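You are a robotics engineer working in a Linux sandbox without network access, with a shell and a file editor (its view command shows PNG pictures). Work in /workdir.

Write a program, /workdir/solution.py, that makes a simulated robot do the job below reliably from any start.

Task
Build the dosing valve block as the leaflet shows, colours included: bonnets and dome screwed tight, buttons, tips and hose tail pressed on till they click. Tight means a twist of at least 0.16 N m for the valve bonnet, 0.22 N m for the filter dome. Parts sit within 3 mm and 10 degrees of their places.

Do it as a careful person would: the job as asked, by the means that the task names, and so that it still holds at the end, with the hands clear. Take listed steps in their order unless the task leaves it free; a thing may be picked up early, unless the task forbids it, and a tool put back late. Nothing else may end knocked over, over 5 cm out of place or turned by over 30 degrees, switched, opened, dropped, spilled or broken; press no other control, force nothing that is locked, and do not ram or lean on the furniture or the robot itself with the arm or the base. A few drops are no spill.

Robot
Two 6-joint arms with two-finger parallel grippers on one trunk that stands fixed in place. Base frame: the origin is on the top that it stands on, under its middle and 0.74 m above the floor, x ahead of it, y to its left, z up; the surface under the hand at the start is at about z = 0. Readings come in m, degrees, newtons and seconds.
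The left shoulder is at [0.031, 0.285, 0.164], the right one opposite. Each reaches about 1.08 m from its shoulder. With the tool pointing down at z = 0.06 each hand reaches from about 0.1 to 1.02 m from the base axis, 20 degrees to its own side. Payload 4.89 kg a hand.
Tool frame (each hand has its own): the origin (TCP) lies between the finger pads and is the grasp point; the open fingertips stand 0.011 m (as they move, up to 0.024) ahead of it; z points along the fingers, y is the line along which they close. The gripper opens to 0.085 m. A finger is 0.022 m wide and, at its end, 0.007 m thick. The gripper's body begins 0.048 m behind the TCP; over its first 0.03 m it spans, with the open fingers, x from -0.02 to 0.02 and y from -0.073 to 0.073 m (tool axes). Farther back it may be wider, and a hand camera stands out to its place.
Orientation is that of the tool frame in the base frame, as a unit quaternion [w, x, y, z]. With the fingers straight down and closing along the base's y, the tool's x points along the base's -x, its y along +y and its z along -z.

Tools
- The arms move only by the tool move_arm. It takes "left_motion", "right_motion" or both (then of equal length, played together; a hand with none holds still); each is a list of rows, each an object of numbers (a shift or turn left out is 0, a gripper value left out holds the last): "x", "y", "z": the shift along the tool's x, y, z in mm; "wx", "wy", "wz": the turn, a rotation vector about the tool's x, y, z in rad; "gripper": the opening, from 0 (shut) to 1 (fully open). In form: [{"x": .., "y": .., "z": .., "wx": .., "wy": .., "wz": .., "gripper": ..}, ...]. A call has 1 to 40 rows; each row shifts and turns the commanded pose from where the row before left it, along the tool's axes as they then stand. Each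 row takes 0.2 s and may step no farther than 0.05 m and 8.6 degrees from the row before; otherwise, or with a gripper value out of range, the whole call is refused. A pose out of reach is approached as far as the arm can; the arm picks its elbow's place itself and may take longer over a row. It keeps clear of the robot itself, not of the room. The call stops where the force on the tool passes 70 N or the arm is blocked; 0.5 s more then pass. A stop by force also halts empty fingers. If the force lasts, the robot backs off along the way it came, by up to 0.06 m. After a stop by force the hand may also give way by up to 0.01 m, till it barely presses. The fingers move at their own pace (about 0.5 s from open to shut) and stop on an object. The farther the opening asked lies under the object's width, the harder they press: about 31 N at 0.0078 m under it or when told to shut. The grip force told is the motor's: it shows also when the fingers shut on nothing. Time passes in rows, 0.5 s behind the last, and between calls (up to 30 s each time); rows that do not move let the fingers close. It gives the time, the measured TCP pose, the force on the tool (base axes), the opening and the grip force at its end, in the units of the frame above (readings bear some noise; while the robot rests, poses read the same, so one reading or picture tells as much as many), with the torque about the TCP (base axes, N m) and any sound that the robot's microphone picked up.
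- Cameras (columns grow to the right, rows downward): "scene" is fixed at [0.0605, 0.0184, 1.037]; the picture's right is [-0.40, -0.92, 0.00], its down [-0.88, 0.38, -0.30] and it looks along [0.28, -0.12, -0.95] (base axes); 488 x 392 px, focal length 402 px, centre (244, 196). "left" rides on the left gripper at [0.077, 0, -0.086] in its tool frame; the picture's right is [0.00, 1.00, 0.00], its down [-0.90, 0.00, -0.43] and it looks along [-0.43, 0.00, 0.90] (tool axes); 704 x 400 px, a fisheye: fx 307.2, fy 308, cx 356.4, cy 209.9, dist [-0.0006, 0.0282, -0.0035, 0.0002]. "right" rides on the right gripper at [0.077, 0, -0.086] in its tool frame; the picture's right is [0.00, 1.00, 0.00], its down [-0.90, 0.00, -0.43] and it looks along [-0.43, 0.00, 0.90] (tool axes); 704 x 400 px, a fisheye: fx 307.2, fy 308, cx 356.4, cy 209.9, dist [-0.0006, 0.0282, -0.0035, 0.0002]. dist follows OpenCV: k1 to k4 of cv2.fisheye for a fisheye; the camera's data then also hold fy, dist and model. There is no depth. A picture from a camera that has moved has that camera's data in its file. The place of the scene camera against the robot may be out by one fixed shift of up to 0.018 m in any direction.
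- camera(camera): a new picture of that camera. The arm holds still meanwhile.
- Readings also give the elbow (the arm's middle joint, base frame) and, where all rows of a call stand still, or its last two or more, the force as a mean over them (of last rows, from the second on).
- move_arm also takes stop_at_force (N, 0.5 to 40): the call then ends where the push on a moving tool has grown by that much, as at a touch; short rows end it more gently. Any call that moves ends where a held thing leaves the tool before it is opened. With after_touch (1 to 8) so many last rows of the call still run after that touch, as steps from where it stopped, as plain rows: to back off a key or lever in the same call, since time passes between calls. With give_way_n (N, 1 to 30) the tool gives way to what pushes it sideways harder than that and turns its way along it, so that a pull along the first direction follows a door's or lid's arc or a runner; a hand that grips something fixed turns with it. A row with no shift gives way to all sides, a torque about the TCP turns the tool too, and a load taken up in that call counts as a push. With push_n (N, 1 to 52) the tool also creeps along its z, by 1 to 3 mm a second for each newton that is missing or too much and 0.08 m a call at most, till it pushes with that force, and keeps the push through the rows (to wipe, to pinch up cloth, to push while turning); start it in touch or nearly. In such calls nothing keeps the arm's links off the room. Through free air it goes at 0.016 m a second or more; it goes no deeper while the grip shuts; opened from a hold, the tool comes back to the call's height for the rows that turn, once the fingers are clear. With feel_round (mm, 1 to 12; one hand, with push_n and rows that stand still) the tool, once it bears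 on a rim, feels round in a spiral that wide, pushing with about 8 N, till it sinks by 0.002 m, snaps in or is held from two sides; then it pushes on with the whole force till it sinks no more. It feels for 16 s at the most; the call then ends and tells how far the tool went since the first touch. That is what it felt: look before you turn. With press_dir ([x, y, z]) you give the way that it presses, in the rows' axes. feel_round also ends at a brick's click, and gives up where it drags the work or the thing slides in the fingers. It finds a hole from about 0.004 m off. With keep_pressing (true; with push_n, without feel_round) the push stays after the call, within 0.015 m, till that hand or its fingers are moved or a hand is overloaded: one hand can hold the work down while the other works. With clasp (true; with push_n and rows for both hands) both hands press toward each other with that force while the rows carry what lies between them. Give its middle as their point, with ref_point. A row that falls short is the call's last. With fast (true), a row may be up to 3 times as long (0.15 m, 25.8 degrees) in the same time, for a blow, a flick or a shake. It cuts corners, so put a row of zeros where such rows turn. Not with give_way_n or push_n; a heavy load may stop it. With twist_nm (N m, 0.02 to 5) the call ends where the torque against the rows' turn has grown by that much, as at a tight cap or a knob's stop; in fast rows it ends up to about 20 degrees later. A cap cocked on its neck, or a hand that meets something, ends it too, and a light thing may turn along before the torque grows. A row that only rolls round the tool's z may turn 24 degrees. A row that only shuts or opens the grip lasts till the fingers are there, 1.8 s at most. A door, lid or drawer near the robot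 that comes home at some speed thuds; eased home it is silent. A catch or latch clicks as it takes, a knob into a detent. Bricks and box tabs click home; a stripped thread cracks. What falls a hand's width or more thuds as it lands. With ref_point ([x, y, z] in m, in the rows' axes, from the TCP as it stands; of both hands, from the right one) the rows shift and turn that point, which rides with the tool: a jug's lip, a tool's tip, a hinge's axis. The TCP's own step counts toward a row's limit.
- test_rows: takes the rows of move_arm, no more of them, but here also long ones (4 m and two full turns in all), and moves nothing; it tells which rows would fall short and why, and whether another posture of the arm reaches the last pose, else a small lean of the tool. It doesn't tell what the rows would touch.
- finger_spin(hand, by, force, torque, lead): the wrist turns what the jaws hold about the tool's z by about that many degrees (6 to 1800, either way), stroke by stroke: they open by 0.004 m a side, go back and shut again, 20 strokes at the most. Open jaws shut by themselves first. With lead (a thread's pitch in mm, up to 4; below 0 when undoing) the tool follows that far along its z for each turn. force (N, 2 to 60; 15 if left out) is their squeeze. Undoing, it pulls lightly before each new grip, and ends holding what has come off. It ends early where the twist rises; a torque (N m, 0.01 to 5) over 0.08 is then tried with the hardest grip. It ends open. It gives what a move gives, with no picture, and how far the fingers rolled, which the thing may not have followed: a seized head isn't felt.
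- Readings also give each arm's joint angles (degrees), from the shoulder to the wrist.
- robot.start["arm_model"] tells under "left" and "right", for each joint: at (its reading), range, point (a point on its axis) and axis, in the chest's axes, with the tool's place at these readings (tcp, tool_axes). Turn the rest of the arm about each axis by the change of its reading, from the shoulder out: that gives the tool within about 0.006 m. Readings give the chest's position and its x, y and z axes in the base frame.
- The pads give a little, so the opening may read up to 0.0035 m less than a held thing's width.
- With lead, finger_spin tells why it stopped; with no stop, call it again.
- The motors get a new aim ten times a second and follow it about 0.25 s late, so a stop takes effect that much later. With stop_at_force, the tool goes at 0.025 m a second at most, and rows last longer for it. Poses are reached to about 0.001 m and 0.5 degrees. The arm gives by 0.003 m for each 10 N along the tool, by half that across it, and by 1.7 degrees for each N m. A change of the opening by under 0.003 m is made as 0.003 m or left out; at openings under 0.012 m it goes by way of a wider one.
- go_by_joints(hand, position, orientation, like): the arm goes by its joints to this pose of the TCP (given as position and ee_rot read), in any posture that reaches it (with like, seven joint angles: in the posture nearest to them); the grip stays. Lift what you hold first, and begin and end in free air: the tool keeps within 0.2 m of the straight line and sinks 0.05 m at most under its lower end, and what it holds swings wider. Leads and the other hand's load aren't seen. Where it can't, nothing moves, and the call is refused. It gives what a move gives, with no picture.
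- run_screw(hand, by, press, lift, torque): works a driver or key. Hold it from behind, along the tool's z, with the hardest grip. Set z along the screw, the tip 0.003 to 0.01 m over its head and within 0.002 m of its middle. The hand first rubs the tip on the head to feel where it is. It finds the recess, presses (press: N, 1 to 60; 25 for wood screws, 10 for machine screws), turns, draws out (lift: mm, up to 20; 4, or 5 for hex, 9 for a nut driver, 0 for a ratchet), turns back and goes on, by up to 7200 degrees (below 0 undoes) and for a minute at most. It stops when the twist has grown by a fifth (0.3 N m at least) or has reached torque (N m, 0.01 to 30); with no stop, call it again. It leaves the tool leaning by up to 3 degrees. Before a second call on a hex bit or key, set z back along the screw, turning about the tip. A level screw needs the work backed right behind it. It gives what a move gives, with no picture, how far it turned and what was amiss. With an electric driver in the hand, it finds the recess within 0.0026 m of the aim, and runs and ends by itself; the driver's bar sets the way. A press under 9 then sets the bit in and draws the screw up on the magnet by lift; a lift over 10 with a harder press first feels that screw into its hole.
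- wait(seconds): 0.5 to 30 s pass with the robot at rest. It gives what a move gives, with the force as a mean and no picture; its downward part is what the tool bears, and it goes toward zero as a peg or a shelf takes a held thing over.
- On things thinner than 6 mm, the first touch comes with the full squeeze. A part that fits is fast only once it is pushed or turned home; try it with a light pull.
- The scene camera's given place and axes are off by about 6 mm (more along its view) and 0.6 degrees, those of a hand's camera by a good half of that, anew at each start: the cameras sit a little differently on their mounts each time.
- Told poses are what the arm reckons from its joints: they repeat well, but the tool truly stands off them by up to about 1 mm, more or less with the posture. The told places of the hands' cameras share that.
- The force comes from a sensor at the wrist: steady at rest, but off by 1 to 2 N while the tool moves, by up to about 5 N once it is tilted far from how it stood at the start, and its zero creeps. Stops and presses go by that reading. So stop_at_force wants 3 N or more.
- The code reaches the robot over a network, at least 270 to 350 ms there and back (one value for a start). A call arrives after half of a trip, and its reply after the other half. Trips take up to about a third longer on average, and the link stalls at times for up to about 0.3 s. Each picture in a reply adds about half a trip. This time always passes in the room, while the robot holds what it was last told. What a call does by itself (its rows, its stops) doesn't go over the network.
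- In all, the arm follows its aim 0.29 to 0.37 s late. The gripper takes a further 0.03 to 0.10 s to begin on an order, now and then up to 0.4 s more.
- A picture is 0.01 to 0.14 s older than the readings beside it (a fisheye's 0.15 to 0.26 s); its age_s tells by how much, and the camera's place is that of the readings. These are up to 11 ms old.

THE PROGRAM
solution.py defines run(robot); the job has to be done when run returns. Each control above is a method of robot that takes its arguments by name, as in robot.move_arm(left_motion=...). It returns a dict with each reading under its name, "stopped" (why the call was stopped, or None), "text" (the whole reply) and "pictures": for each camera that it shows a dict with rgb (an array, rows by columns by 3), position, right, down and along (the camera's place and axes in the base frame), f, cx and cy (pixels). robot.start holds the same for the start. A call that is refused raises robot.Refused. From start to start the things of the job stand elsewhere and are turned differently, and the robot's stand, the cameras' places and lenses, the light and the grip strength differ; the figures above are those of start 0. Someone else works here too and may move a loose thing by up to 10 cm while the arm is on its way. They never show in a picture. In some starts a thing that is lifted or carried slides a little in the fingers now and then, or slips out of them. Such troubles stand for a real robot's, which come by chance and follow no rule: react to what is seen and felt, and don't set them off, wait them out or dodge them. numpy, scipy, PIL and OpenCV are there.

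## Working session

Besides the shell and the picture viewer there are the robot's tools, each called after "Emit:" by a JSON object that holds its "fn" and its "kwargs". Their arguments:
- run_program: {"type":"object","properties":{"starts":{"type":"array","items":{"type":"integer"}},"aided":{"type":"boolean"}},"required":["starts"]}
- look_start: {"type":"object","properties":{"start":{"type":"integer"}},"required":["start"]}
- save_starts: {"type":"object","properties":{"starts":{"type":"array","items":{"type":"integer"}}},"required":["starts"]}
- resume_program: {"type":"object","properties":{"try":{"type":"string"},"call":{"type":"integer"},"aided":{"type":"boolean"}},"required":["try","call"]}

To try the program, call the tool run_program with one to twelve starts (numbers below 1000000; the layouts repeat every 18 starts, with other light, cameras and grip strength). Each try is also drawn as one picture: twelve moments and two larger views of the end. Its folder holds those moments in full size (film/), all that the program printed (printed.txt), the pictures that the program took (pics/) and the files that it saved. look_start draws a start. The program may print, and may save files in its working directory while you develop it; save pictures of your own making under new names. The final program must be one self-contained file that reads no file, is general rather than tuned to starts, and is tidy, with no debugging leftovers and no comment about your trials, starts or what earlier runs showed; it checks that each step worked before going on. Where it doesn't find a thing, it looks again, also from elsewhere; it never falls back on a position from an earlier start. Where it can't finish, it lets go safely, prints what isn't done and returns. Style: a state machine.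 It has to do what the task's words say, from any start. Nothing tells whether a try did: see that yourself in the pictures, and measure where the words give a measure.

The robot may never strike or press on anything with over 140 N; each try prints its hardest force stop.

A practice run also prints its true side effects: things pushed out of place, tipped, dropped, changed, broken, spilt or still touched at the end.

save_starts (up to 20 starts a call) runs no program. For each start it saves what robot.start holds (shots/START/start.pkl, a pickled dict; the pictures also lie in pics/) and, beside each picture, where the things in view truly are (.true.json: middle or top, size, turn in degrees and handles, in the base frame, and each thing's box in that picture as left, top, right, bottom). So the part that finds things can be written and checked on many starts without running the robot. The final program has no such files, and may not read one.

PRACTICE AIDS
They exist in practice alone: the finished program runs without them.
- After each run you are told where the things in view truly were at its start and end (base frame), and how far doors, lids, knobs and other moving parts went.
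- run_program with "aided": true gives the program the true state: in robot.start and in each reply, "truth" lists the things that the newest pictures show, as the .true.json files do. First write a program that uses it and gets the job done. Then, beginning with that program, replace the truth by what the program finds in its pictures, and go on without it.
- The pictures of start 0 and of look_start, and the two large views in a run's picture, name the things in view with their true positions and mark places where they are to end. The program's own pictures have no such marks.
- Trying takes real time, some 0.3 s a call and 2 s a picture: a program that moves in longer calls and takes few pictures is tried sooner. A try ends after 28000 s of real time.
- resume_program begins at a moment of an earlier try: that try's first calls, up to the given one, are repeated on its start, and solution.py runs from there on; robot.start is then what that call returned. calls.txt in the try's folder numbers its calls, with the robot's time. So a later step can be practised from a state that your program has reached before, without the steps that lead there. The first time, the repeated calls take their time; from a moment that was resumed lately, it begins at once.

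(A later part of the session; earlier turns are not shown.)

```bash
cd /workdir; sed -n 1,420p src/j_job.py
```

```text
# ---------------------------------------------------------------- the job

# Poses (x, y on the arm's own side, z, tilt) from which an arm sees its half of the table.
SWEEP = [(450, 330, 210, -12), (380, 330, 200, 10), (290, 330, 190, 28),
         (290, 110, 190, 28), (380, 110, 200, 10), (450, 110, 210, -12)]
SWEEP_SHIFTS = [(0, 0, 0), (-20, 70, 10), (0, -70, 20)]
# Poses (x, y, z from the block's origin, heading, tilt) from which a camera is calibrated.
CALIBRATION = [(35, 0, 87, 0, -20), (-10, 0, 77, 0, 0), (-65, 0, 67, 0, 25),
               (-35, 35, 67, -80, 45), (-35, -35, 67, 80, 45)]
OVER_RIM, PAST_RIM = 23.0, 33.5     # openings that bring the fingertips over a boss's rim, and past it
PATIENCE = 20           # setbacks in one step


class Job:
    """The state machine. Each state is a method that returns the next one; None ends the job.

    After survey, each step of the leaflet goes through
        choose > (inspect) > plan > approach > pick > carry > aim > insert > (screw or press) > check
    and finish > report end the job. Where that doesn't run straight:
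        a part that isn't where it was, or has left the jaws:  (lost >) search > choose
        one that the jaws can't get round:                     plan > clear > approach or shove > inspect
        one that can't be fitted as it is held:                (put_aside > carry >) aim > set_down > inspect
        one that doesn't sit right:                            check > press, unhook, tamp or plan
    """

    def __init__(self, robot):
        self.robot = robot
        self.arms = [Arm(robot, "right"), Arm(robot, "left")]
        self.arm = self.arms[0]     # the one at work; the other is parked
        self.bench = None
        self.done = set()           # of the steps
        self.tries = Counter()      # in this step, by kind
        self.loose = []             # the parts on the bench, but for the one that is worked on
        self.hunches = []           # weak matches, to be looked at if a part is missing
        self.mirages = []           # matches that a closer look didn't bear out
        self.part = self.grasp = self.last_seen = None
        self.fast = False           # whether the part has clicked home or is screwed tight

    def run(self):
        state = self.survey
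        while state:
            try:
                state = state()
            except self.robot.Refused as refusal:
                print("Refused:", refusal)
                self.arm.adopt()
                state = self.report if state == self.finish else self.finish

    # ------------------------------------------------------------ what the states share

    @property
    def to_do(self):
        return [step for step in STEPS if step not in self.done]

    @property
    def step(self):
        return self.to_do[0]

    @property
    def fitted(self):
        return [step.thing(self.bench.block, step.home) for step in STEPS if step in self.done]

    @property
    def holding(self):
        return self.grasp is not None and self.grasp.hold.bears_out(self.arm.gap)

    @property
    def held(self):
        return self.grasp.held.carried_by(self.arm)

    def foot(self, thing):
        """The height of a thing's foot over the block's top."""
        return thing.at(0)[2] - self.bench.block.origin[2]

    def missing(self):
        """How many of each shape are still needed and not known to lie anywhere."""
        return Counter(step.shape for step in self.to_do) - Counter(thing.shape for thing in self.loose)

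    def planner(self, *more):
        things = self.loose + self.fitted + [thing for thing in more if thing]
        return Planner(self.bench, self.arms, things, shake=6.0 * self.tries["setback"])

    def finder(self, views, *more):
        screens = [thing for thing in (*self.loose, *self.fitted, *more) if thing.score > LIKELY]
        return Finder(self.bench, views, screens)

    def setback(self, state):
        self.tries["setback"] += 1
        return state if self.tries["setback"] < PATIENCE else self.finish

    def way_to(self, goal, gap, held=None):
        """The stops of a free way to a pose that the arm can follow; None if there is none."""
        for _ in range(4):
            stops = self.planner(self.part).route(self.arm, goal, gap, held)
            if not stops or self.arm.reaches(*stops):
                return stops
        return None

    def travel(self, goal, gap=FULL_GAP):
        """Takes the empty hand to a pose by a free way, opening it aloft; tells whether it got there."""
        arm, stops = self.arm, self.way_to(goal, gap)
        if stops and abs(arm.gap - gap) > 1.5:
            if not arm.move(stops.pop(0)):
                return False
            arm.grip(gap)
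        return bool(stops) and arm.move(*stops)

    def park(self):
        arm = self.arm
        if not arm.parked and not (self.bench and self.travel(arm.rest, arm.gap)):
            arm.move(arm.pose.at_height(max(250, arm.pose.p[2])), arm.rest)

    def use(self, arm):
        if arm is not self.arm:
            self.park()
            self.arm = arm

    def use_arm_near(self, point):
        if self.arm.side * (point[1] + 30) < -150:
            self.use(next(arm for arm in self.arms if arm is not self.arm))

    def look_at(self, thing, directions):
        """Pictures of a thing from about the given directions."""
        views = []
        for direction in directions:
            poses = islice(self.planner(self.part).viewpoints(self.arm, thing, direction), 8)
            if any(self.travel(pose) for pose in poses):
                views.append(self.arm.look())
        return views

    def sweep(self):
        """Pictures of the whole table, from other places each time."""
        shift, views = SWEEP_SHIFTS[self.tries["sweep"] % len(SWEEP_SHIFTS)], []
        self.tries["sweep"] += 1
        for arm in sorted(self.arms, key=lambda arm: arm is not self.arm):
            self.use(arm)
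            if not self.bench:
                arm.grip(0)
            for x, y, z, tilt in SWEEP:
                pose = Pose((np.array([x, y, z], float) + shift) * [1, arm.side, 1], 0, tilt)
                if self.travel(pose, 0) if self.bench else arm.move(pose):
                    views.append(arm.look())
        return views

    def calibrate(self, arm, block):
        """Calibrates an arm's camera; gives the block as that arm sees it, or None."""
        self.use(arm)
        poses, views = [Pose(block.point(x, y, z), heading, tilt) for x, y, z, heading, tilt in CALIBRATION], []
        arm.move(arm.pose.at_height(max(210, arm.pose.p[2])), poses[0].at_height(210))
        arm.grip(FULL_GAP)
        for pose in poses:
            arm.move(pose)
            views.append(arm.look())
        block = calibrate(arm.camera, views, block)
        if block:
            balance_white(arm.camera, views, block)
        arm.adopt()
        arm.move(poses[1], poses[1].at_height(210))
        return block

    def let_go(self):
        self.arm.grip(self.grasp.width + 8)
        self.arm.rise(HOVER + 5)
        self.grasp = None

    # ------------------------------------------------------------ states: finding

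    def survey(self):
        """Calibrates both cameras on the block, and maps the bench and the parts."""
        if self.tries["sweep"] == len(SWEEP_SHIFTS):
            return self.finish
        self.arms[1].move(self.arms[1].rest)
        views = self.sweep()
        rough = find_block(views)
        blocks = {arm: rough and self.calibrate(arm, rough) for arm in reversed(self.arms)}
        block, other = (blocks[arm] for arm in self.arms)
        if not (block and other and np.linalg.norm(block.origin - other.origin) < 3.5):
            return self.survey
        for arm in self.arms:
            arm.camera.offset = block.origin - blocks[arm].origin
            arm.adopt()
        for view in views:
            view.update()
        self.bench = Bench(block, find_leaflet([view for view in views if view.eye[0] > 300], block))
        self.bench.find_props(views)
        self.loose, self.hunches = Finder(self.bench, views).survey(self.missing(), [])
        self.tries.clear()
        return self.choose

    def choose(self):
        """Takes up the part for the next step."""
        if not self.to_do:
            return self.finish
        candidates = [thing for thing in self.loose if thing.shape is self.step.shape]
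        if not candidates:
            return self.search
        self.part = max(candidates, key=lambda thing: min(thing.score, SURE) - thing.lean / 500)
        self.loose.remove(self.part)
        plain = self.part.score > SURE and self.part.lean < 1 and self.part.shape is not SPRING
        return self.plan if plain else self.inspect

    def inspect(self):
        """Looks at the part from close by and from several sides."""
        part = self.part
        self.use_arm_near(part.centre)
        front = self.bench.block.heading + 180
        if 25 < part.lean < 155:
            ends = [sign * level(heading_of(part.axis)) for sign in (1, -1)]
            directions = [UP + 0.3 * level(front), *(UP + 1.1 * end for end in ends)]
        else:
            directions = [UP + 0.8 * level(front + turn) for turn in (-50, 50)]
        finder = self.finder(self.look_at(part, directions))
        self.part = seen = finder.examine(part.shape, part.centre, 30)
        if seen and seen.score > LIKELY and finder.snugness(seen) > 0.25 and not any(map(seen.overlaps, self.fitted)):
            self.loose = [thing for thing in self.loose if not (thing.overlaps(seen) and thing.score < seen.score)]
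            return self.plan
        self.part, self.last_seen = None, part.centre if part.score > LIKELY else None
        self.mirages.append(part)
        return self.setback(self.choose)

    def search(self):
        """Looks for the missing parts: around where one was last, then at the hunches, and then all over."""
        self.part, known = None, self.loose + self.fitted
        if self.last_seen is not None:
            area = Thing(AREA, np.append(self.last_seen[:2], self.bench.ground(self.last_seen) + 10), UP)
            self.last_seen = None
            self.use_arm_near(area.centre)
            views = self.look_at(area, [UP + 0.5 * level(heading) for heading in (100, 180, -100)])
            found, spares = self.finder(views).survey(self.missing(), known, self.mirages, area)
            self.tries["search"] += 1
            self.loose += [thing for thing in found if thing.score > (SURE if self.tries["search"] > 2 else LIKELY)]
            self.hunches = found + spares + self.hunches
            return self.choose
        for hunch in self.hunches if self.tries["hunch"] < 3 * (1 + self.tries["sweep"]) else ():
            if hunch.shape is self.step.shape and not any(map(hunch.overlaps, known + self.mirages)):
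                self.tries["hunch"] += 1
                self.part = hunch
                return self.inspect
        if self.tries["sweep"] == len(SWEEP_SHIFTS):
            return self.finish
        views, self.loose = self.sweep(), []
        self.loose, self.hunches = self.finder(views).survey(self.missing(), self.fitted, self.mirages)
        return self.choose

    # ------------------------------------------------------------ states: taking

    def plan(self):
        if self.part.shape is not self.step.shape:      # it was only in the way
            self.loose.append(self.part)
            return self.choose
        self.grasp = self.planner().plan(self.part, self.step)
        return self.approach if self.grasp else self.setback(self.clear)

    def clear(self):
        """Takes a neighbour away, if it is the parts around that keep the jaws off this one."""
        part = self.part
        if Planner(self.bench, self.arms, self.fitted).plan(part, self.step, regrasps=1):
            for other in sorted(self.loose, key=lambda thing: thing.distance(part.centre))[:3]:
                rest = [part, *(thing for thing in self.loose if thing is not other)]
                upright = other.lean < 10 and other.shape.name not in TOPPLING
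                for grasp, _ in Planner(self.bench, self.arms, rest + self.fitted).stagings(other, upright):
                    self.loose, self.part, self.grasp = rest, other, grasp
                    return self.approach
        return self.shove

    def shove(self):
        """Pushes a part that the jaws can't get round into the open."""
        for arm, start, end in islice(self.planner().shoves(self.part), 3):
            self.use(arm)
            if self.travel(arm.over(start), 0) and arm.reaches(start, end):
                if arm.feel(start):
                    arm.feel(end, step=3)
                self.part = replace(self.part, centre=self.part.centre + (arm.p - start.p) * [0.75, 0.75, 0])
                arm.rise()
                break
        return self.inspect

    def approach(self):
        """Brings the open jaws over the part, and makes sure that it is still there."""
        grasp, arm, self.grasp = self.grasp, self.grasp.arm, None
        self.use(arm)
        if not self.travel(arm.over(grasp.pose), grasp.opening):
            return self.setback(self.plan)
        arm.reaches(grasp.pose, arm.raised(grasp.pose, 180), arm.raised(grasp.goal, 180), grasp.goal)
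        if arm.bars(grasp.pose) or arm.bars(grasp.goal):
            return self.plan
        finder = self.finder([arm.look()])
        seen = finder.follow(self.part)
        if seen.score + 1.5 * finder.snugness(seen) < 0.55:
            self.tries["doubt"] += 1
            if self.tries["doubt"] % 2:     # the close look that follows counts for more than this one
                return self.setback(self.inspect)
            seen = self.part
        shift, turn = seen.centre - self.part.centre, angle_between(seen.axis, self.part.axis)
        self.part = seen
        if np.linalg.norm(shift) > 3 or turn > 6:
            return self.setback(self.plan)
        self.grasp = replace(grasp, pose=grasp.pose.shifted(shift * [1, 1, 0]))
        return self.pick

    def pick(self):
        """Takes the part; a cap that sits on its thread is undone first."""
        arm, grasp = self.arm, self.grasp
        arm.feel(grasp.pose.toward(arm.over(grasp.pose), 0.66), grasp.pose)
        if np.linalg.norm(arm.p - grasp.pose.p) > 1.2:
            arm.feel(grasp.pose, step=1.5)
        if arm.p[2] < grasp.pose.p[2] + 2.5:
            arm.grip(grasp.hold.squeeze)
        held = self.part.held_at(arm)
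        if self.holding and self.step.torque and self.part.overlaps(self.step.thing(self.bench.block, self.step.home)):
            for _ in range(3):
                arm.spin(-1800, 2 * self.step.torque)
                if self.holding:
                    break
        if not self.holding:
            arm.grip(grasp.opening)
            arm.rise()
            self.grasp = None
            return self.setback(self.inspect)
        held.centre[1] = -grasp.hold.beside
        if held.shape is GASKET:        # it centres itself on the pad inside it
            held.centre[0] = 0
        held.axis = unit(held.axis * ([0, 1, 0] if grasp.by_the_ends else [1, 0, 1]))
        grasp.held, self.part = held, None
        arm.rise()
        return self.carry

    def carry(self):
        """Takes the part to over its place, or to over the spot where it is to be set down."""
        grasp, step = self.grasp, self.step
        if not self.holding:
            return self.lost
        goal = grasp.goal.shifted((CLEAR if grasp.staged else CLEAR + step.rim - step.caught) * UP)
        stops = self.way_to(goal, grasp.width, grasp.held)
        arrived = bool(stops) and self.arm.move(*stops, step=30)
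        if not self.holding:
            return self.lost
        return self.aim if arrived else self.setback(self.put_aside)

    def lost(self):
        """The part has left the jaws."""
        self.last_seen, self.grasp = self.held.centre, None
        self.arm.rise(20)
        return self.setback(self.search)

    def put_aside(self):
        """Finds a spot on the mat for a held part that can't be fitted as it is held."""
        grasp, planner = replace(self.grasp, pose=self.arm.pose), self.planner()
        for upright in (True, False) if grasp.rights and grasp.held.shape.name not in TOPPLING else (False, True):
            for goal, _ in planner.ways_down(grasp, upright):
                self.grasp = replace(grasp, goal=goal, staged=True)
                return self.carry
        return self.finish

    def set_down(self):
        arm, grasp = self.arm, self.grasp
        spot = grasp.held.carried_by(grasp.goal)
        tilt = grasp.slant if spot.lean < 45 else grasp.goal.tilt
        axis = Pose(spot.centre, grasp.goal.heading, tilt).R @ grasp.held.axis
        self.part = resting(spot.shape, np.append(spot.centre[:2], self.bench.ground(spot.centre)), axis)
        pose = grasp.pose_for(self.part.centre, grasp.goal.heading, tilt)
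        if arm.feel(pose.shifted(5 * UP)):
            arm.feel(pose.shifted(-6 * UP), force=3.5, step=1.5)
        self.let_go()
        return self.inspect

    # ------------------------------------------------------------ states: fitting

    def aim(self):
        """Sees how the part sits in the jaws, and where the block is from here."""
        arm, grasp = self.arm, self.grasp
        view = arm.look()
        seen = Finder(self.bench, [view]).in_hand(self.held, arm.R, arm.R @ grasp.pose.R[2])
        if seen.score > DOUBTFUL and seen.shape is not GASKET:
            grasp.held = seen.held_at(arm)
        if grasp.staged:
            return self.set_down
        self.bench.block = self.finder([view], replace(self.held, score=1)).block_now()
        return self.insert if grasp.rights else self.setback(self.put_aside)

    def insert(self):
        """Lowers the part into its place until it bears there."""
        arm, grasp, step = self.arm, self.grasp, self.step

        def at(foot):
            return grasp.pose_for(step.thing(self.bench.block, foot).centre, grasp.goal.heading, grasp.slant)

        def stuck():
            return self.holding and self.foot(self.held) > step.caught + 1

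        arm.clicks = 0
        self.tries["insert"] += 1
        if arm.feel(at(step.rim + 12), at(step.rim + 4)):
            arm.feel(at(step.home - 2), step=2.5)
        if step.shape is GASKET:        # a fingertip has met the boss; the ring is dropped over it from here
            arm.hit(at(self.foot(self.held) + 0.3))
            self.let_go()
            return self.check
        if stuck():
            arm.feel(at(step.home - 2), force=8, step=1.5)
        if stuck() and step.shape is not SPRING:
            arm.feel_round()
        if stuck():
            arm.move(at(step.rim + CLEAR), step=10)
            return self.setback(self.aim if self.tries["insert"] % 2 else self.put_aside)
        if self.holding and step.push and not arm.clicks:
            way = self.foot(self.held) - step.home + step.push / 2
            arm.feel(arm.pose.shifted(-way * UP), force=step.push, step=1.2)
        if self.holding and step.torque:
            return self.screw
        self.let_go()
        self.fast = arm.clicks > 0
        return self.press if step.clicks and not self.fast else self.check

    def over_gasket(self, aside, height, gap):
        """The pose with the fingertips at this height, closing along the gasket's slope, shifted to its high side."""
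        uphill = heading_of(-self.part.axis)
        point = self.bench.block.point(self.step.x, self.step.y, height + fingertip(gap))
```

```bash
cd /workdir; sed -n 420,530p src/j_job.py; cat devsol.py snap.py lq.py
```

```text
        point = self.bench.block.point(self.step.x, self.step.y, height + fingertip(gap))
        return Pose(point + aside * level(uphill), uphill % 180 - 90)

    def unhook(self):
        """Frees a gasket that hangs on the rim of its boss: pulls its high side out, presses it flat and rubs it on."""
        arm, rim, at = self.arm, self.step.rim, self.over_gasket
        off = np.linalg.norm((self.part.centre - at(0, 0, 0).p)[:2])
        if self.travel(at(-off - 3, rim + 20, 0), 0):
            arm.feel(at(-off - 3, rim + 1, 0), step=2.5)
            arm.feel(at(6, rim + 1, 0), force=3, step=0.8)
            arm.move(at(-3, rim + 1, 0), at(-3, rim + 14, 0), at(-1, rim + 14, OVER_RIM), step=5)
            arm.grip(OVER_RIM)
            arm.feel(at(0, rim - 1, OVER_RIM), force=9, step=2)
            arm.drag(at(5, 0, 0).p - at(0, 0, 0).p)
            arm.rise(35)
        return self.check

    def tamp(self):
        """Pushes the gasket down with a fingertip on either side of its boss."""
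        if self.travel(self.over_gasket(0, self.step.rim + 20, PAST_RIM), PAST_RIM):
            self.arm.feel(self.over_gasket(0, GASKET.height + 1, PAST_RIM), force=10, step=2.5)
            self.arm.rise(35)
        return self.check

    def screw(self):
        """Takes the cap anew, with the hand right over its thread, and turns it until it is tight."""
        arm, step, hold = self.arm, self.step, self.grasp.hold
        height = self.foot(self.held) + hold.height - hold.depth + fingertip(hold.width)
        arm.grip(hold.width + 10)
        arm.feel(Pose(self.bench.block.point(step.x, step.y, height), arm.pose.heading))
        arm.grip(0)
        arm.push(8)
        rolled = 0
        for _ in range(4):
            rolled += arm.spin(1500, step.torque)
            self.fast = "torque asked for" in arm.stopped
            if self.fast:
                break
        self.let_go()
        return self.tick_off if self.fast and abs(rolled - THREAD_TURN) < 200 else self.check

    def press(self):
        """Presses the part home from above with shut fingers."""
        arm, step = self.arm, self.step
        top = Pose(self.bench.block.point(step.x, step.y, step.home + step.shape.height + fingertip(0)))
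        self.part, arm.clicks = step.thing(self.bench.block, step.caught), 0
        self.tries["press"] += 1
        if self.travel(top.shifted(25 * UP), 0):
            arm.feel(top.shifted(-3 * UP), step=2.5)
            arm.push(28 if step.clicks else 12)
            if step.clicks and not arm.clicks and not self.fast:
                arm.push(min(36, 16 + 6 * self.tries["press"]), wiggle=2)
            arm.rise(30)
        self.fast = self.fast or arm.clicks > 0
        return self.check

    def check(self):
        """Looks whether the part sits where it should; if not, it is pressed or fitted anew."""
        step, block = self.step, self.bench.block
        self.part = place = step.thing(block, step.home)
        views = self.look_at(place, [UP + 1.1 * level(block.heading + 180 + 40 * (-1) ** k * (k > 0))
                                     for k in range(1 + 2 * bool(self.tries["check"]))])
        self.tries["check"] += 1
        self.part = self.finder(views, *block.marks).in_place(step)
        seated = (self.part and self.foot(self.part) < step.home + 2 and self.part.lean < 6
                  and (step.shape is not GASKET or self.part.score > SURE))
        if seated and (self.fast or not step.torque and (not step.clicks or self.tries["press"] > 1)):
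            return self.tick_off
        if not seated and len(views) < 2:
            return self.setback(self.check)
        if not self.part:
            self.strike_off_lost(views)
            self.last_seen = place.centre
            return self.setback(self.search)
        if step.shape is GASKET:
            high_side = self.foot(self.part) + GASKET.radius * np.sin(np.radians(self.part.lean))
            return self.setback(self.tamp if high_side < step.rim - 3 and self.part.lean < 18 else self.unhook)
        return self.setback(self.press if step.push and self.tries["press"] < 3 else self.plan)

    def tick_off(self):
        self.done.add(self.step)
        self.part, self.fast = None, False
        self.tries.clear()
        return self.choose

    def strike_off_lost(self, views):
        """Takes back the steps whose parts have come out together with the missing one."""
        for step in [step for step in STEPS[::-1] if step in self.done and step.place == self.step.place]:
            self.done.remove(step)
            if self.finder(views, *self.bench.block.marks).in_place(step):
                self.done.add(step)
                break

    def finish(self):
        """Lets go of what is held and parks the arms."""
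        if self.holding:
            self.arm.feel(self.arm.pose.at_height(self.bench.table))
            self.let_go()
        self.park()
        return self.report

    def report(self):
        if self.to_do:
            print("Not done:", ", ".join(map(str, self.to_do)))


def run(robot):
    Job(robot).run()
import sys,glob,traceback,io; sys.path.insert(0,'/workdir')
from dev import *
exec(compile(''.join(open(f).read() for f in sorted(glob.glob('/workdir/src/*.py'))),'SRC','exec'))
SHAPES=[GASKET, SEAT, FILTER, SPRING, DOME, BONNET, TAIL,*STEMS.values(), *BUTTONS.values(), *NOZZLES.values(), *TIPS.values()]
STOP=99; RESUME=None; AFTER=None; BEFORE=None
exec(open('/workdir/snap.py').read())
exec(open('/workdir/cfg.py').read())
def T(t): return 'None' if not t else '%s %s %s l%.1f h%.0f s%.2f'%(t.shape.paint,t.shape.name,np.round(t.centre,1),t.lean,heading_of(t.axis),t.score)
def P(p): return '%s h%.0f t%.1f'%(np.round(p.p,1),p.heading,p.tilt)
def spy(cls,name,fmt):
    f=getattr(cls,name)
    def g(s,*a,**k):
        t0=time.process_time(); r=f(s,*a,**k); log('   ',name,fmt(s,a,r),'cpu%.1f'%(time.process_time()-t0)); return r
    setattr(cls,name,g)
spy(Finder,'examine',lambda s,a,r:T(r)+(' snug %.2f n%d'%(s.snugness(r),len(s.views)) if r else ''))
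spy(Finder,'follow',lambda s,a,r:T(r)+' d%s snug %.2f'%(np.round(r.centre-a[0].centre,1),s.snugness(r)))
spy(Finder,'in_hand',lambda s,a,r:'%s d%s turn%s s%.2f snug %.2f'%(r.shape.name,np.round((r.centre-a[0].centre)@a[1],1),np.round(np.degrees(np.cross(a[0].axis,r.axis))@a[1],1),r.score,s.snugness(r)))
def ip(s,a,r):
    if not r: return str(a[0])+' None'
    return '%s %s lean %.1f s%.2f snug %.2f'%(a[0],np.round(r.centre-a[0].thing(s.bench.block,a[0].home).centre,1),r.lean,r.score,s.snugness(r))
spy(Finder,'in_place',ip)
spy(Finder,'block_now',lambda s,a,r:'%s %.2f snug %.2f'%(np.round(r.origin,2),r.heading,s.snugness(Landmarks(GASKET,r.origin,r.R[:,0]))))
spy(Finder,'survey',lambda s,a,r:''.join('\n      '+T(t) for t in r[0])+''.join('\n      spare '+T(t) for t in r[1]))
def run(robot):
    R=Rec(robot); trail=[]
    if RESUME:
        job,n,calls=restore(*RESUME[:2],R,*RESUME[2:]); job.__dict__.setdefault('hunches',[]); state=getattr(job,n); R.calls=calls; log('resumed',RESUME,n)
    else: job=Job(R); state=job.survey
    try:
        if BEFORE: state=BEFORE(job,R) or state
        while state and len(job.done)<STOP:
            n=state.__name__; st=str(job.step) if job.to_do else 'end'; R.tag=f'{len(job.done)} {n}'; log('==',n,st,dict(job.tries) or '')
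            pickle.dump(dict(calls=R.calls,state=n,progress=len(job.done),bench=job.bench and (job.bench.block.origin,job.bench.block.heading,job.bench.leaflet.origin,job.bench.leaflet.heading),cams={a.name:a.camera.__dict__ for a in job.arms},
                loose=[(SHAPES.index(t.shape),t.centre,t.axis,t.score) for t in job.loose],part=job.part and (SHAPES.index(job.part.shape),job.part.centre,job.part.axis,job.part.score),
                held=job.grasp and (SHAPES.index(job.grasp.held.shape),job.grasp.held.centre,job.grasp.held.axis,1.),pic=R.n,job=freeze(job)),open('states.pk','ab'))
            sb=job.tries['setback']; t0=time.process_time(); state=state()
            if n=='plan': g=job.grasp; log('    ',*((g.arm.name,P(g.pose),'open %.0f'%g.opening,'>',P(g.goal),'STAGED' if g.staged else '') if g else ('NO PLAN',)),'cpu%.1f'%(time.process_time()-t0))
            if job.tries['setback']>sb or n in('search','shove'): trail.append(f'{len(job.done)}:{n}')
        if AFTER: AFTER(job,R)
    except Exception:
        log(traceback.format_exc()); print(traceback.format_exc()[-500:])
    print('done',len(job.done),'t%.0f cpu%.0f'%(R.last['time_s'],time.process_time()),' '.join(trail[:14]))
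import io,pickle,os
_ALL=SHAPES+[AREA]; _G=globals(); _seen={}
def freeze(job):
    class Pk(pickle.Pickler):
        def persistent_id(s,o):
            if isinstance(o,Shape): return ('shape',_ALL.index(o))
            if isinstance(o,Step): return ('step',STEPS.index(o))
            if isinstance(o,type) and _G.get(o.__name__) is o and o.__name__!='Counter': return ('cls',o.__name__)
            if type(o).__name__=='Rec': return ('robot',)
            if isinstance(o,np.ndarray) and o.size>20000:
                if id(o) not in _seen: _seen[id(o)]=(os.path.abspath(f'big{len(_seen)}.npy'),o); np.save(_seen[id(o)][0],o)
                return ('big',_seen[id(o)][0])
    b=io.BytesIO(); Pk(b).dump(job); return b.getvalue()
def thaw(data,robot=None):
    class Un(pickle.Unpickler):
        def persistent_load(s,p):
            return _ALL[p[1]] if p[0]=='shape' else STEPS[p[1]] if p[0]=='step' else _G[p[1]] if p[0]=='cls' else robot if p[0]=='robot' else np.load(p[1])
    return Un(io.BytesIO(data)).load()
def restore(run,calls,robot=None,which=0):
    f=open(f'/workdir/runs/{run}/states.pk','rb'); S=[]
    while True:
        try: s=pickle.load(f)
        except EOFError: break
        if s['calls']==calls: S.append(s)
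    s=S[which]; return thaw(s['job'],robot),s['state'],s['calls']
"""compact call log: lq.py RUN 'start regex' N [skip regex]"""
import sys,re
L=open(f'/workdir/runs/{sys.argv[1]}/log.txt').read().split('\n'); i=next(k for k,l in enumerate(L) if re.search(sys.argv[2],l)); n=0
for l in L[i:]:
    if 'block_now' in l or len(sys.argv)>4 and re.search(sys.argv[4],l): continue
    for a,b in(('head pan.*',''),('stopped in row (\\d+) \\(\\w+ hand\\):','r\\1'),('move_a ',''),('Tz [-0-9.]*',''),("\\{'stop_at_force': ([\\d.]+)\\}",'f\\1'),(' \\d+/\\d+s',''),(", 'press_dir': \\[.*?\\]",''),(" \\{'(insert|setback|press|check|search).*",''),('cpu\\S+',''),(' +',' '),('\\[ ','[')): l=re.sub(a,b,l)
    print(l[:210]); n+=1
    if n>=int(sys.argv[3]): break
```

```bash
cd /workdir; cat src/i_planning.py
```

```text
# ---------------------------------------------------------------- planning

TOUCH = 0.7             # the least room that a planned pose leaves
CLEAR = 22.0            # of a held part over the rim that it is to pass
TALLEST = 92.0          # what a loose part may reach over the table
SHOVE = 25.0
HEADINGS = np.arange(-210, 211, 15)


def elbow_room(points):
    """How far points lie from the nearer shoulder, up to the distance at which it is no longer in the way."""
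    return np.minimum(np.hypot(points[..., 0] - SHOULDER[0], -abs(points[..., 1]) - SHOULDER[1]), 320)


@dataclass
class Grasp:
    arm: Arm
    pose: Pose          # where the jaws close
    hold: Hold
    opening: float      # with which they come down
    held: Thing         # the part in the tool's frame
    goal: Pose = None   # where the part is let go
    staged: bool = False    # whether that is a spot on the mat, from where it is taken anew

    @property
    def width(self):
        return self.hold.width

    @property
    def by_the_ends(self):
        return abs(self.held.axis[1]) > 0.7

    @property
    def slant(self):
        """The tilt of the tool at which the part is upright."""
        return float(np.degrees(np.arctan2(self.held.axis[0], -self.held.axis[2])))

    @property
    def rights(self):
        """Whether the arm can tilt the part upright."""
        return not self.by_the_ends and -62 < self.slant < 72

    def pose_for(self, centre, heading, tilt):
        """The tool pose that brings the part's middle to a point."""
        pose = Pose(centre, heading, tilt)
        return pose.shifted(-pose.R @ self.held.centre)


class Planner:
    """Chooses poses and ways that keep the arms off the bench, the given things and each other.

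    shake adds that much chance to the costs, so that a new try differs from the last.
    """

    def __init__(self, bench, arms, things, shake=0.0):
        self.bench, self.arms, self.things = bench, arms, things
        self.centres = np.array([thing.centre for thing in things]).reshape(-1, 1, 3)
        self.reaches = np.array([thing.shape.reach for thing in things])
        self.resting = {arm: arm_balls(arm.side, arm.rest) for arm in arms}
        self.shake, self.dice = shake, np.random.default_rng(int(shake))

    def room(self, arm, pose, gap, held=None):
        """The least distance of the hand and what it holds from anything, less a margin for the bulk."""
        limbs = arm_balls(arm.side, pose)
        if limbs is None or arm.bars(pose):
            return -np.inf
        hand = [finger_balls(round(min(gap, FULL_GAP), 1)), HAND_BODY + [0, 0, 0, 5]] + ([held.balls()] if held else [])
        hand = carried(np.vstack(hand), pose)
        balls = np.vstack([hand, limbs[OUTER] + [0, 0, 0, 10]])
        points, radii = balls[:, :3], balls[:, 3]
        near = (np.linalg.norm(points - self.centres, axis=-1) - radii).min(axis=1) - self.reaches < 15
        solids = self.bench.solids + [thing for thing, is_near in zip(self.things, near) if is_near]
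        other = next(balls for owner, balls in self.resting.items() if owner is not arm)
        return min(gap_between(limbs, other) - 30, gap_between(hand, np.vstack([limbs[ROOT], other[ROOT]])) - 14,
                   *((solid.distance(points) - radii).min() for solid in solids))

    def finger_room(self, pose, gap, *solids):
        """The least distance of the fingers from the things and from the given solids."""
        balls = carried(finger_balls(round(gap, 1)), pose)
        near = [thing for thing in self.things if np.linalg.norm(thing.centre - pose.p) < 110]
        return min(((solid.distance(balls[:, :3]) - balls[:, 3]).min() for solid in (*near, *solids)), default=np.inf)

    def route(self, arm, goal, gap, held=None):
        """The stops of a free way up, across and down to a pose; None if there is none.

        The fingers take the given opening at the first stop.
        """
        if arm.bars(goal):
            return None
        start, hub = arm.pose, Pose(np.array([330.0, 170 * arm.side, 0]))
        height = max(start.p[2], goal.p[2])
        if np.linalg.norm((goal.p - start.p)[:2]) > 40:
            hang = np.linalg.norm(held.centre) + held.shape.reach if held else 0
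            height = max(height, self.bench.table + TALLEST + max(hang, fingertip(0)))
        for margin in (10, 3):
            for via in ([], [replace(start, tilt=0), replace(goal, tilt=0)], [hub]):
                for lift in (0, 20, 45, 80, 130):
                    stops = [arm.raised(pose, height + lift) for pose in (start, *via, goal)]
                    passed = [(stops[0], between) for between in np.linspace(gap, arm.gap, 4)]
                    passed += [(pose, gap) for a, b in zip(stops, stops[1:]) for pose in eased(a, b, 16)]
                    if all(self.room(arm, *state, held) > margin for state in passed):
                        return stops + [goal]
        return None

    def viewpoints(self, arm, thing, direction):
        """Free poses from which the camera sees a thing from about this direction, the best first."""
        options = []
        for heading, tilt in product(HEADINGS[::2], (-25, -12, 0, 14, 28, 45, 62)):
            pose = Pose(thing.centre, heading, tilt)
            miss = angle_between(pose.R @ arm.camera.told_R[:, 2], -direction)
            cost = miss + 0.05 * abs(heading - arm.pose.heading) + 0.04 * abs(heading) + 0.05 * abs(tilt)
            options += [(cost + 0.3 * more, pose.shifted(pose.R @ [-6, 0, -24 - thing.shape.reach - more]))
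                        for more in (0, 25, 60, 110)]
        for _, pose in sorted(options, key=lambda option: option[0]):
            eye = pose.p + pose.R @ arm.camera.told_p
            if (self.bench.in_sight(eye, thing.centre)
                    and all(self.room(arm, pose.shifted(rise * UP), FULL_GAP) > 6 for rise in (0, 25))):
                yield pose

    def grasps(self, thing, cost_of):
        """The free ways to take a thing, the best first; cost_of may rule one out by None."""
        queue = [(cost + self.shake * self.dice.random(), k, 0, grasp)
                 for k, (cost, grasp) in enumerate(self.choices(thing))]
        heapq.heapify(queue)
        whole = Planner(self.bench, self.arms, self.things + [thing])
        while queue:
            cost, k, stage, grasp = heapq.heappop(queue)
            if stage == 2:
                yield grasp
                continue
            more = self.cost_of_room(grasp, whole) if stage else cost_of(grasp)
            if more is not None:
                heapq.heappush(queue, (cost + more, k, stage + 1, grasp))

    def cost_of_room(self, grasp, whole):
        """None where the hand can't come down, shut and lift; whole is a planner that also knows the part."""
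        arm, pose = grasp.arm, grasp.pose
        if whole.room(arm, pose, grasp.opening) < TOUCH:
            return None
        hover = arm.over(pose)
        if any(whole.room(arm, pose.toward(hover, share), grasp.opening) < TOUCH for share in (0.33, 1)):
            return None
        shut = self.finger_room(pose, grasp.width)
        if (shut < 1.5 or whole.room(arm, pose, grasp.width + 3) < -0.5
                or self.room(arm, arm.raised(pose, 190), grasp.opening) < 10):
            return None
        return 12 * sum([shut < 4, *(self.room(arm, pose, grasp.opening + wider) < TOUCH for wider in (3, 6))])

    def above_ground(self, pose, width):
        """The pose, raised so far that the fingertips clear the ground."""
        corners = carried(lattice([-11, 11], [-width / 2 - 3, width / 2 + 3], [fingertip(width)], 0), pose)[:, :3]
        return pose.shifted(max(0, (self.bench.ground(corners) + TOUCH + 0.2 - corners[:, 2]).max()) * UP)

    def ways_across(self, thing):
        """Poses at which the pads close on enough of a thing's sides, each with its cost."""
        hold = HOLDS[thing.shape.name]
        plumb = abs(thing.axis[2]) > 0.99
        headings = HEADINGS if plumb else heading_of(thing.axis) + np.arange(-360, 361, 180)
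        tilts = (0, 12, -12, 25, -25, 40, 55, -45, 65) if plumb else range(-60, 71, 5)
        if thing.shape is GASKET and thing.at(0)[2] - self.bench.ground(thing.centre) > 3:
            # Its wall is taken between the rails on which it lies.
            headings = self.bench.block.heading + np.array([-105, -90, -75, 75, 90, 105])
        shifts = [(0, 0), (3, 0), (6, 0)] if plumb else list(product(np.arange(-12, 13, 2.0), (0, 3)))
        band = np.array([thing.at(height) for height in np.arange(hold.low + 0.25, hold.high, 0.5)])
        tip = fingertip(hold.width)
        for heading, tilt in product(headings[abs(headings) < 235], tilts):
            aimed = Pose(thing.at(hold.height), heading, tilt)
            R = aimed.R
            aimed = self.above_ground(aimed.shifted(R @ [0, hold.beside, hold.depth - tip]), hold.width)
            for slide, rise in shifts:
                pose = aimed.shifted(slide * thing.axis + rise * UP)
                x, _, z = ((band - pose.p) @ R).T
                contact = 0.5 * ((abs(x) < 10) & (z < tip - 0.8)).sum()
                if contact >= min(4.5, 0.5 * (hold.high - hold.low)):
                    cost = 2.5 * max(0, 10 - contact) + (2 if plumb else 0.4) * abs(slide) + 2 * rise
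                    yield cost, pose, hold, thing.held_at(pose)

    def ways_along(self, thing):
        """Poses at which the pads close on the ends of a lying thing, each with its cost."""
        shape = thing.shape
        hold = Hold(shape.height, 0, shape.height, shape.height / 2, 0)
        headings = heading_of(thing.axis) + np.arange(-270, 271, 180)
        for heading, tilt, depth in product(headings[abs(headings) < 235], range(-40, 41, 10), (0.8, 0.3, -0.2)):
            pose = Pose(thing.centre, heading, tilt)
            pose = pose.shifted(pose.R[:, 2] * (depth * shape.radius - fingertip(hold.width)))
            pose = self.above_ground(pose, hold.width)
            held = thing.held_at(pose)
            past = fingertip(hold.width) - held.centre[2]
            if past + shape.sections[[0, -1], 0].min() > 5 and abs(held.centre[0]) < 8:
                yield 80 - 20 * past / shape.radius, pose, hold, held

    def choices(self, thing):
        """The conceivable ways to take a thing, each with its cost."""
        ways = list(self.ways_across(thing))
        if thing.shape.name in REVERSIBLE and thing.lean > 30:
            ways += self.ways_across(thing.flipped())
        elif 80 < thing.lean < 100:
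            ways += self.ways_along(thing)
        return [(cost + 0.08 * abs(pose.heading) + 4 * (12 - spare) + 10 * arm.parked
                 + 0.1 * max(0, -arm.side * (pose.p[1] + 30)), Grasp(arm, pose, hold, hold.width + spare, held))
                for (cost, pose, hold, held), arm, spare in product(ways, self.arms, (12, 7))]

    def cost_to_right(self, grasp):
        if not grasp.rights:
            return None
        tilt, slant = grasp.pose.tilt, grasp.slant
        return abs(tilt) if abs(slant - tilt) < 10 else ((tilt - 15) ** 2 + (slant - 10) ** 2) / 100

    def cost_to_fit(self, grasp, step):
        """None where the fingers are in the way, or where a part to be screwed isn't held along the tool."""
        if not grasp.rights or (step.torque and abs(grasp.slant) > 13):
            return None
        pose = grasp.pose_for(step.thing(self.bench.block, step.caught).centre, 0, grasp.slant)
        if self.finger_room(pose, grasp.width, self.bench.steps[-1], *self.bench.bosses) < TOUCH:
            return None
        return self.cost_to_right(grasp)

    def way_in(self, grasp, step):
        """The pose at which a grasp has brought its part far enough into its place; None if there is none."""
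        centre, width = step.thing(self.bench.block, step.caught).centre, grasp.width
        for heading in sorted(HEADINGS, key=lambda heading: abs(heading) + 0.3 * abs(heading - grasp.pose.heading)):
            pose = grasp.pose_for(centre, heading, grasp.slant)
            if all(self.room(grasp.arm, pose.shifted(rise * UP), gap) > TOUCH for rise, gap in (
                    (0, width), (0, width + 8), (20, width + 8), (step.rim - step.caught + 50, width))):
                return pose
        return None

    def free_spots(self, near):
        """Points on the mat with room around them."""
        x, y = np.meshgrid(np.arange(-200.0, 51, 10), np.arange(-360.0, 361, 10))
        points = self.bench.block.point(x.ravel(), y.ravel(), MAT_HEIGHT - BLOCK_HEIGHT)
        solids = [*self.bench.steps[1:], *self.bench.fixtures, self.bench.stands, self.bench.bystanders, *self.things]
        room = np.min([solid.distance(points + 10 * UP) for solid in solids], axis=0)
        costs = np.linalg.norm(points - near, axis=1) - 8 * np.minimum(room, 55) - 3 * elbow_room(points)
        costs[room < 34] = np.inf
        while np.isfinite(costs.min()):
            spot = points[costs.argmin()]
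            yield spot
            costs[np.linalg.norm(points - spot, axis=1) < 50] = np.inf

    def ways_down(self, grasp, upright):
        """Poses that stand or lay the held part on the mat, each with the part as it then rests."""
        tilt = grasp.slant
        if not upright:
            tilt = grasp.pose.tilt if grasp.by_the_ends else min(wrap(tilt + np.array([-90, 90])), key=abs)
        headings = sorted(HEADINGS[::2], key=lambda heading: abs(heading - grasp.pose.heading) + 0.5 * abs(heading))
        for spot in islice(self.free_spots(grasp.pose.p), 10):
            for heading in headings:
                rested = resting(grasp.held.shape, spot, Pose(spot, heading, tilt).R @ grasp.held.axis)
                pose = grasp.pose_for(rested.centre, heading, tilt)
                if all(self.room(grasp.arm, pose.shifted((rise + 1.5) * UP), grasp.width + wider) > TOUCH
                       for rise, wider in ((0, 0), (0, 10), (HOVER + 40, 10))):
                    yield pose, rested
                    if upright:
                        break

    def stagings(self, thing, upright):
        """Grasps that stand or lay a thing on the mat, each with the thing as it then rests."""
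        cost_of = self.cost_to_right if upright else lambda grasp: 0.5 * abs(grasp.pose.tilt)
        offered = set()
        for grasp in islice(self.grasps(thing, cost_of), 20):
            for goal, rested in self.ways_down(grasp, upright):
                key = (*np.round(rested.centre[:2] / 20), *np.round(3 * rested.axis))
                if key not in offered:
                    offered.add(key)
                    yield replace(grasp, goal=goal, staged=True), rested

    def plan(self, thing, step, regrasps=2):
        """A grasp that fits the thing, or else sets it down so that it can be fitted; None if there is none."""
        for grasp in islice(self.grasps(thing, lambda grasp: self.cost_to_fit(grasp, step)), 20):
            goal = self.way_in(grasp, step)
            if goal:
                return replace(grasp, goal=goal)
        for more, upright in product(range(regrasps), (True, False)):
            if upright and thing.shape.name in TOPPLING or not upright and step.torque and not more:
                continue
            for grasp, rested in islice(self.stagings(thing, upright), 5 if more or upright else 40):
                if self.plan(rested, step, more):
                    return grasp
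        return None

    def shoves(self, thing):
        """Ways to push a thing into the open with shut fingers, the best first: the arm, from where and to where."""
        bench, options = self.bench, []
        foot = np.append(thing.centre[:2], bench.ground(thing.centre))
        solids = [*(step for step in bench.steps if step.distance(step.centre * [1, 1, 0] + (foot[2] + 1) * UP) < 0),
                  *bench.fixtures, bench.stands, bench.bystanders, *self.things]
        for heading in heading_of(thing.axis) + np.arange(0, 360, 30):
            path = thing.centre + np.outer(np.arange(10, SHOVE + 1, 5), level(heading))
            room = np.min([solid.distance(path) for solid in solids], axis=0)
            if room.min() > thing.shape.radius and elbow_room(path[-1]) > min(elbow_room(foot), 190):
                lengthwise = abs(level(heading) @ thing.axis)
                gain = min(room[-1], 45) + 25 * lengthwise + 2.5 * elbow_room(path[-1])
                options.append((self.shake * self.dice.random() - gain, heading))
        for (_, heading), arm in product(sorted(options), self.arms):
            way = level(heading)
            for tilt, turn, rise in product((0, 30, 50), sorted(HEADINGS[::2], key=abs)[:7], (1, 5, 9.5)):
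                pose = Pose(foot, turn, tilt)
                pose = self.above_ground(pose.shifted(-fingertip(0) * pose.R[:, 2]), 0).shifted(rise * UP)
                poses = [pose.shifted(along * way) for along in np.arange(-thing.shape.reach - 26, 0, 3)]
                depths = np.array([(balls[:, 3] - thing.distance(balls[:, :3])).max()
                                   for balls in (carried(finger_balls(0), pose) for pose in poses)])
                if depths[0] < -3 and depths.max() > 3:
                    touch = poses[np.argmax(depths > 0)]
                    start, end = touch.shifted(-9 * way), touch.shifted(SHOVE * way)
                    passed = [start, *eased(start, end, 8), arm.over(start), arm.over(end)]
                    if all(self.room(arm, pose, 0) > TOUCH for pose in passed):
                        yield arm, start, end
                        break
```

```bash
cd /workdir; python lq.py 026_start67 '== plan seat \(middle' 75 'test_r|camera'
```

```text
== plan seat (middle) 
 left [254.9 114.6 41.4] h0 t0.0 open 34 > [375.6 -95.5 87.2] h0 t0.0 
== approach seat (middle) 
#78 r [479.7 -500.1 360.8] F [-0.1 0.4 -0.1] g 85.2/0 
#80 l [478.1 500. 360.1] F [-0.2 -0.4 0.3] g 85.2/0 
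#81 l [478.1 500. 360. ] F [0.2 -0.6 0. ] g 34.4/0 
#82 l [254.8 116.2 85.2] F [-0.2 -0.6 0.7] g 34.4/0 
#84 pic 26 1 approach
 follow green seat [254.8 114.6 16.6] l0.0 h-20 s1.28 d[-0.1 0. -0. ] snug 0.72 
== pick seat (middle) 
#85 l [254.7 116.4 40.2] F [0.4 0. 0.3] g 34.4/0 f4.5 
#86 l [254.7 116.4 40.5] F [0.3 0. 1. ] g 20.8/13 
#87 l [254.4 115.5 85.3] F [0.1 -0.7 0. ] g 20.8/13 
== carry seat (middle) 
#89 l [375.1 -94.3 112.4] F [0.2 -0.8 0.6] g 20.8/14 
== aim seat (middle) 
#90 pic 27 1 aim
 in_hand seat d[0.4 -0. 0.1] turn[-0. 0. -0.] s0.85 snug 0.43 
== insert seat (middle) 
#91 l [375.7 -94.5 94.4] F [0.5 -0.9 0.5] g 20.8/13 f4.5 
#92 l [375.5 -94. 90.1] F [-0.4 -0.6 0.4] g 20.8/13 f4.5 r4 TOUCH 
#93 l [374.8 -93.8 87.2] F [-2.4 -2.2 -2.3] g 20.4/13 f8 r5 TOUCH 
#94 l [374.8 -94. 87.3] F [-1.2 -0.6 0.5] g 20.8/13 f6 r5 TOUCH 
#95 l [376. -93.7 87.3] F [-0.3 -0.8 0. ] g 30.0/0 
#96 l [375.9 -93.4 136.9] F [0. -0.7 0.1] g 30.0/0 
== check seat (middle)
#98 l [375.1 -94.2 137.6] F [0.3 -0.5 -0.1] g 30.0/0 
#99 l [375.1 -94.2 137.6] F [0.2 -0.5 0.1] g 84.8/0 
#100 l [364.9 -94.7 95.5] F [-0.1 -0.7 -1.2] g 84.8/0 
#101 pic 28 1 check
 in_place seat (middle) [-0. 0.3 2.6] lean 1.4 s0.76 snug 0.31 
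== check seat (middle)
#103 l [364.9 -94.7 95.7] F [-0.1 -0.6 -1.2] g 84.8/0 
#104 pic 29 1 check
#106 l [366.9 -89.5 95.8] F [-0.2 0.4 -1.3] g 84.8/0 
#107 pic 30 1 check
#109 l [365.9 -99.8 94.9] F [0.2 -0.6 -0.2] g 84.8/0 
#110 pic 31 1 check
 in_place seat (middle) [-0.2 0.2 2.9] lean 4.9 s0.82 snug 0.37 
== press seat (middle)
#112 l [366.3 -99. 114.5] F [0.4 -0.8 -0.2] g 84.8/0 
#113 l [366.4 -99. 114.4] F [0.4 -0.8 -0.2] g 0.0/29 
#114 l [375.1 -94.6 115.2] F [-0.3 -0.5 0.8] g 0.0/28 
#115 l [375.9 -94.9 96.2] F [-1.3 -0.6 1.7] g 0.0/25 f4.5 r11 TOUCH 
#116 l [375.9 -94.8 95.5] F [-0.3 -0.5 11.6] g 0.0/25 {'push_n': 12} 
#117 l [375.5 -94.5 119.7] F [-0.3 -0.8 0.2] g 0.0/28 
== check seat (middle)
#119 l [375.2 -94.4 124.9] F [-0.5 -0.9 0. ] g 0.0/29 
#120 l [375.1 -94.4 125.1] F [-0.5 -0.9 0.3] g 85.2/0 
#121 l [365.1 -94.3 94.6] F [0.6 -0.1 -0.7] g 85.2/0 
#122 pic 32 1 check
#124 l [367.2 -89.3 95.7] F [0.3 0.5 -1.5] g 85.2/0 
#125 pic 33 1 check
#127 l [366. -98.9 95.2] F [-0.1 -0.3 -0.3] g 85.2/0 
#128 pic 34 1 check
 in_place seat (middle) [-0.2 0.4 2.6] lean 5.1 s0.81 snug 0.37 
== press seat (middle)
#130 l [366.4 -99.5 114.9] F [0. -0.7 -0.6] g 85.2/0 
#131 l [366.3 -100.2 115.1] F [0.1 -0.5 -0.5] g 0.0/28 
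#132 l [374.9 -94.7 115.4] F [0.1 -1. 0.6] g 0.0/28 
#133 l [375. -94.6 96.1] F [-0.1 0.1 1.6] g 0.0/25 f4.5 r11 TOUCH 
#134 l [375.1 -94.8 95.2] F [0.4 0.2 11.9] g 0.0/25 {'push_n': 12} 
#135 l [374.5 -93.5 120.4] F [-0.6 -0.5 0. ] g 0.0/28 
== check seat (middle)
#137 l [375.9 -95.4 125.2] F [0.3 -0.2 0.6] g 0.0/28 
#138 l [375.8 -95.4 125.1] F [0.2 -0.4 0.5] g 85.2/0 
#139 l [365.1 -94.4 95.2] F [0. -0.1 -0.7] g 85.2/0 
#140 pic 35 1 check
#142 l [367. -89.3 95.7] F [0.2 0. -1.4] g 85.2/0 
#143 pic 36 1 check
#145 l [366. -99.2 94.9] F [0.4 -0.5 -0.6] g 85.2/0 
#146 pic 37 1 check
 in_place seat (middle) [-0.2 0.3 2.7] lean 6.0 s0.88 snug 0.41 
== press seat (middle)
#148 l [366. -99. 114.4] F [0.3 -0.7 0.1] g 85.2/0 
```

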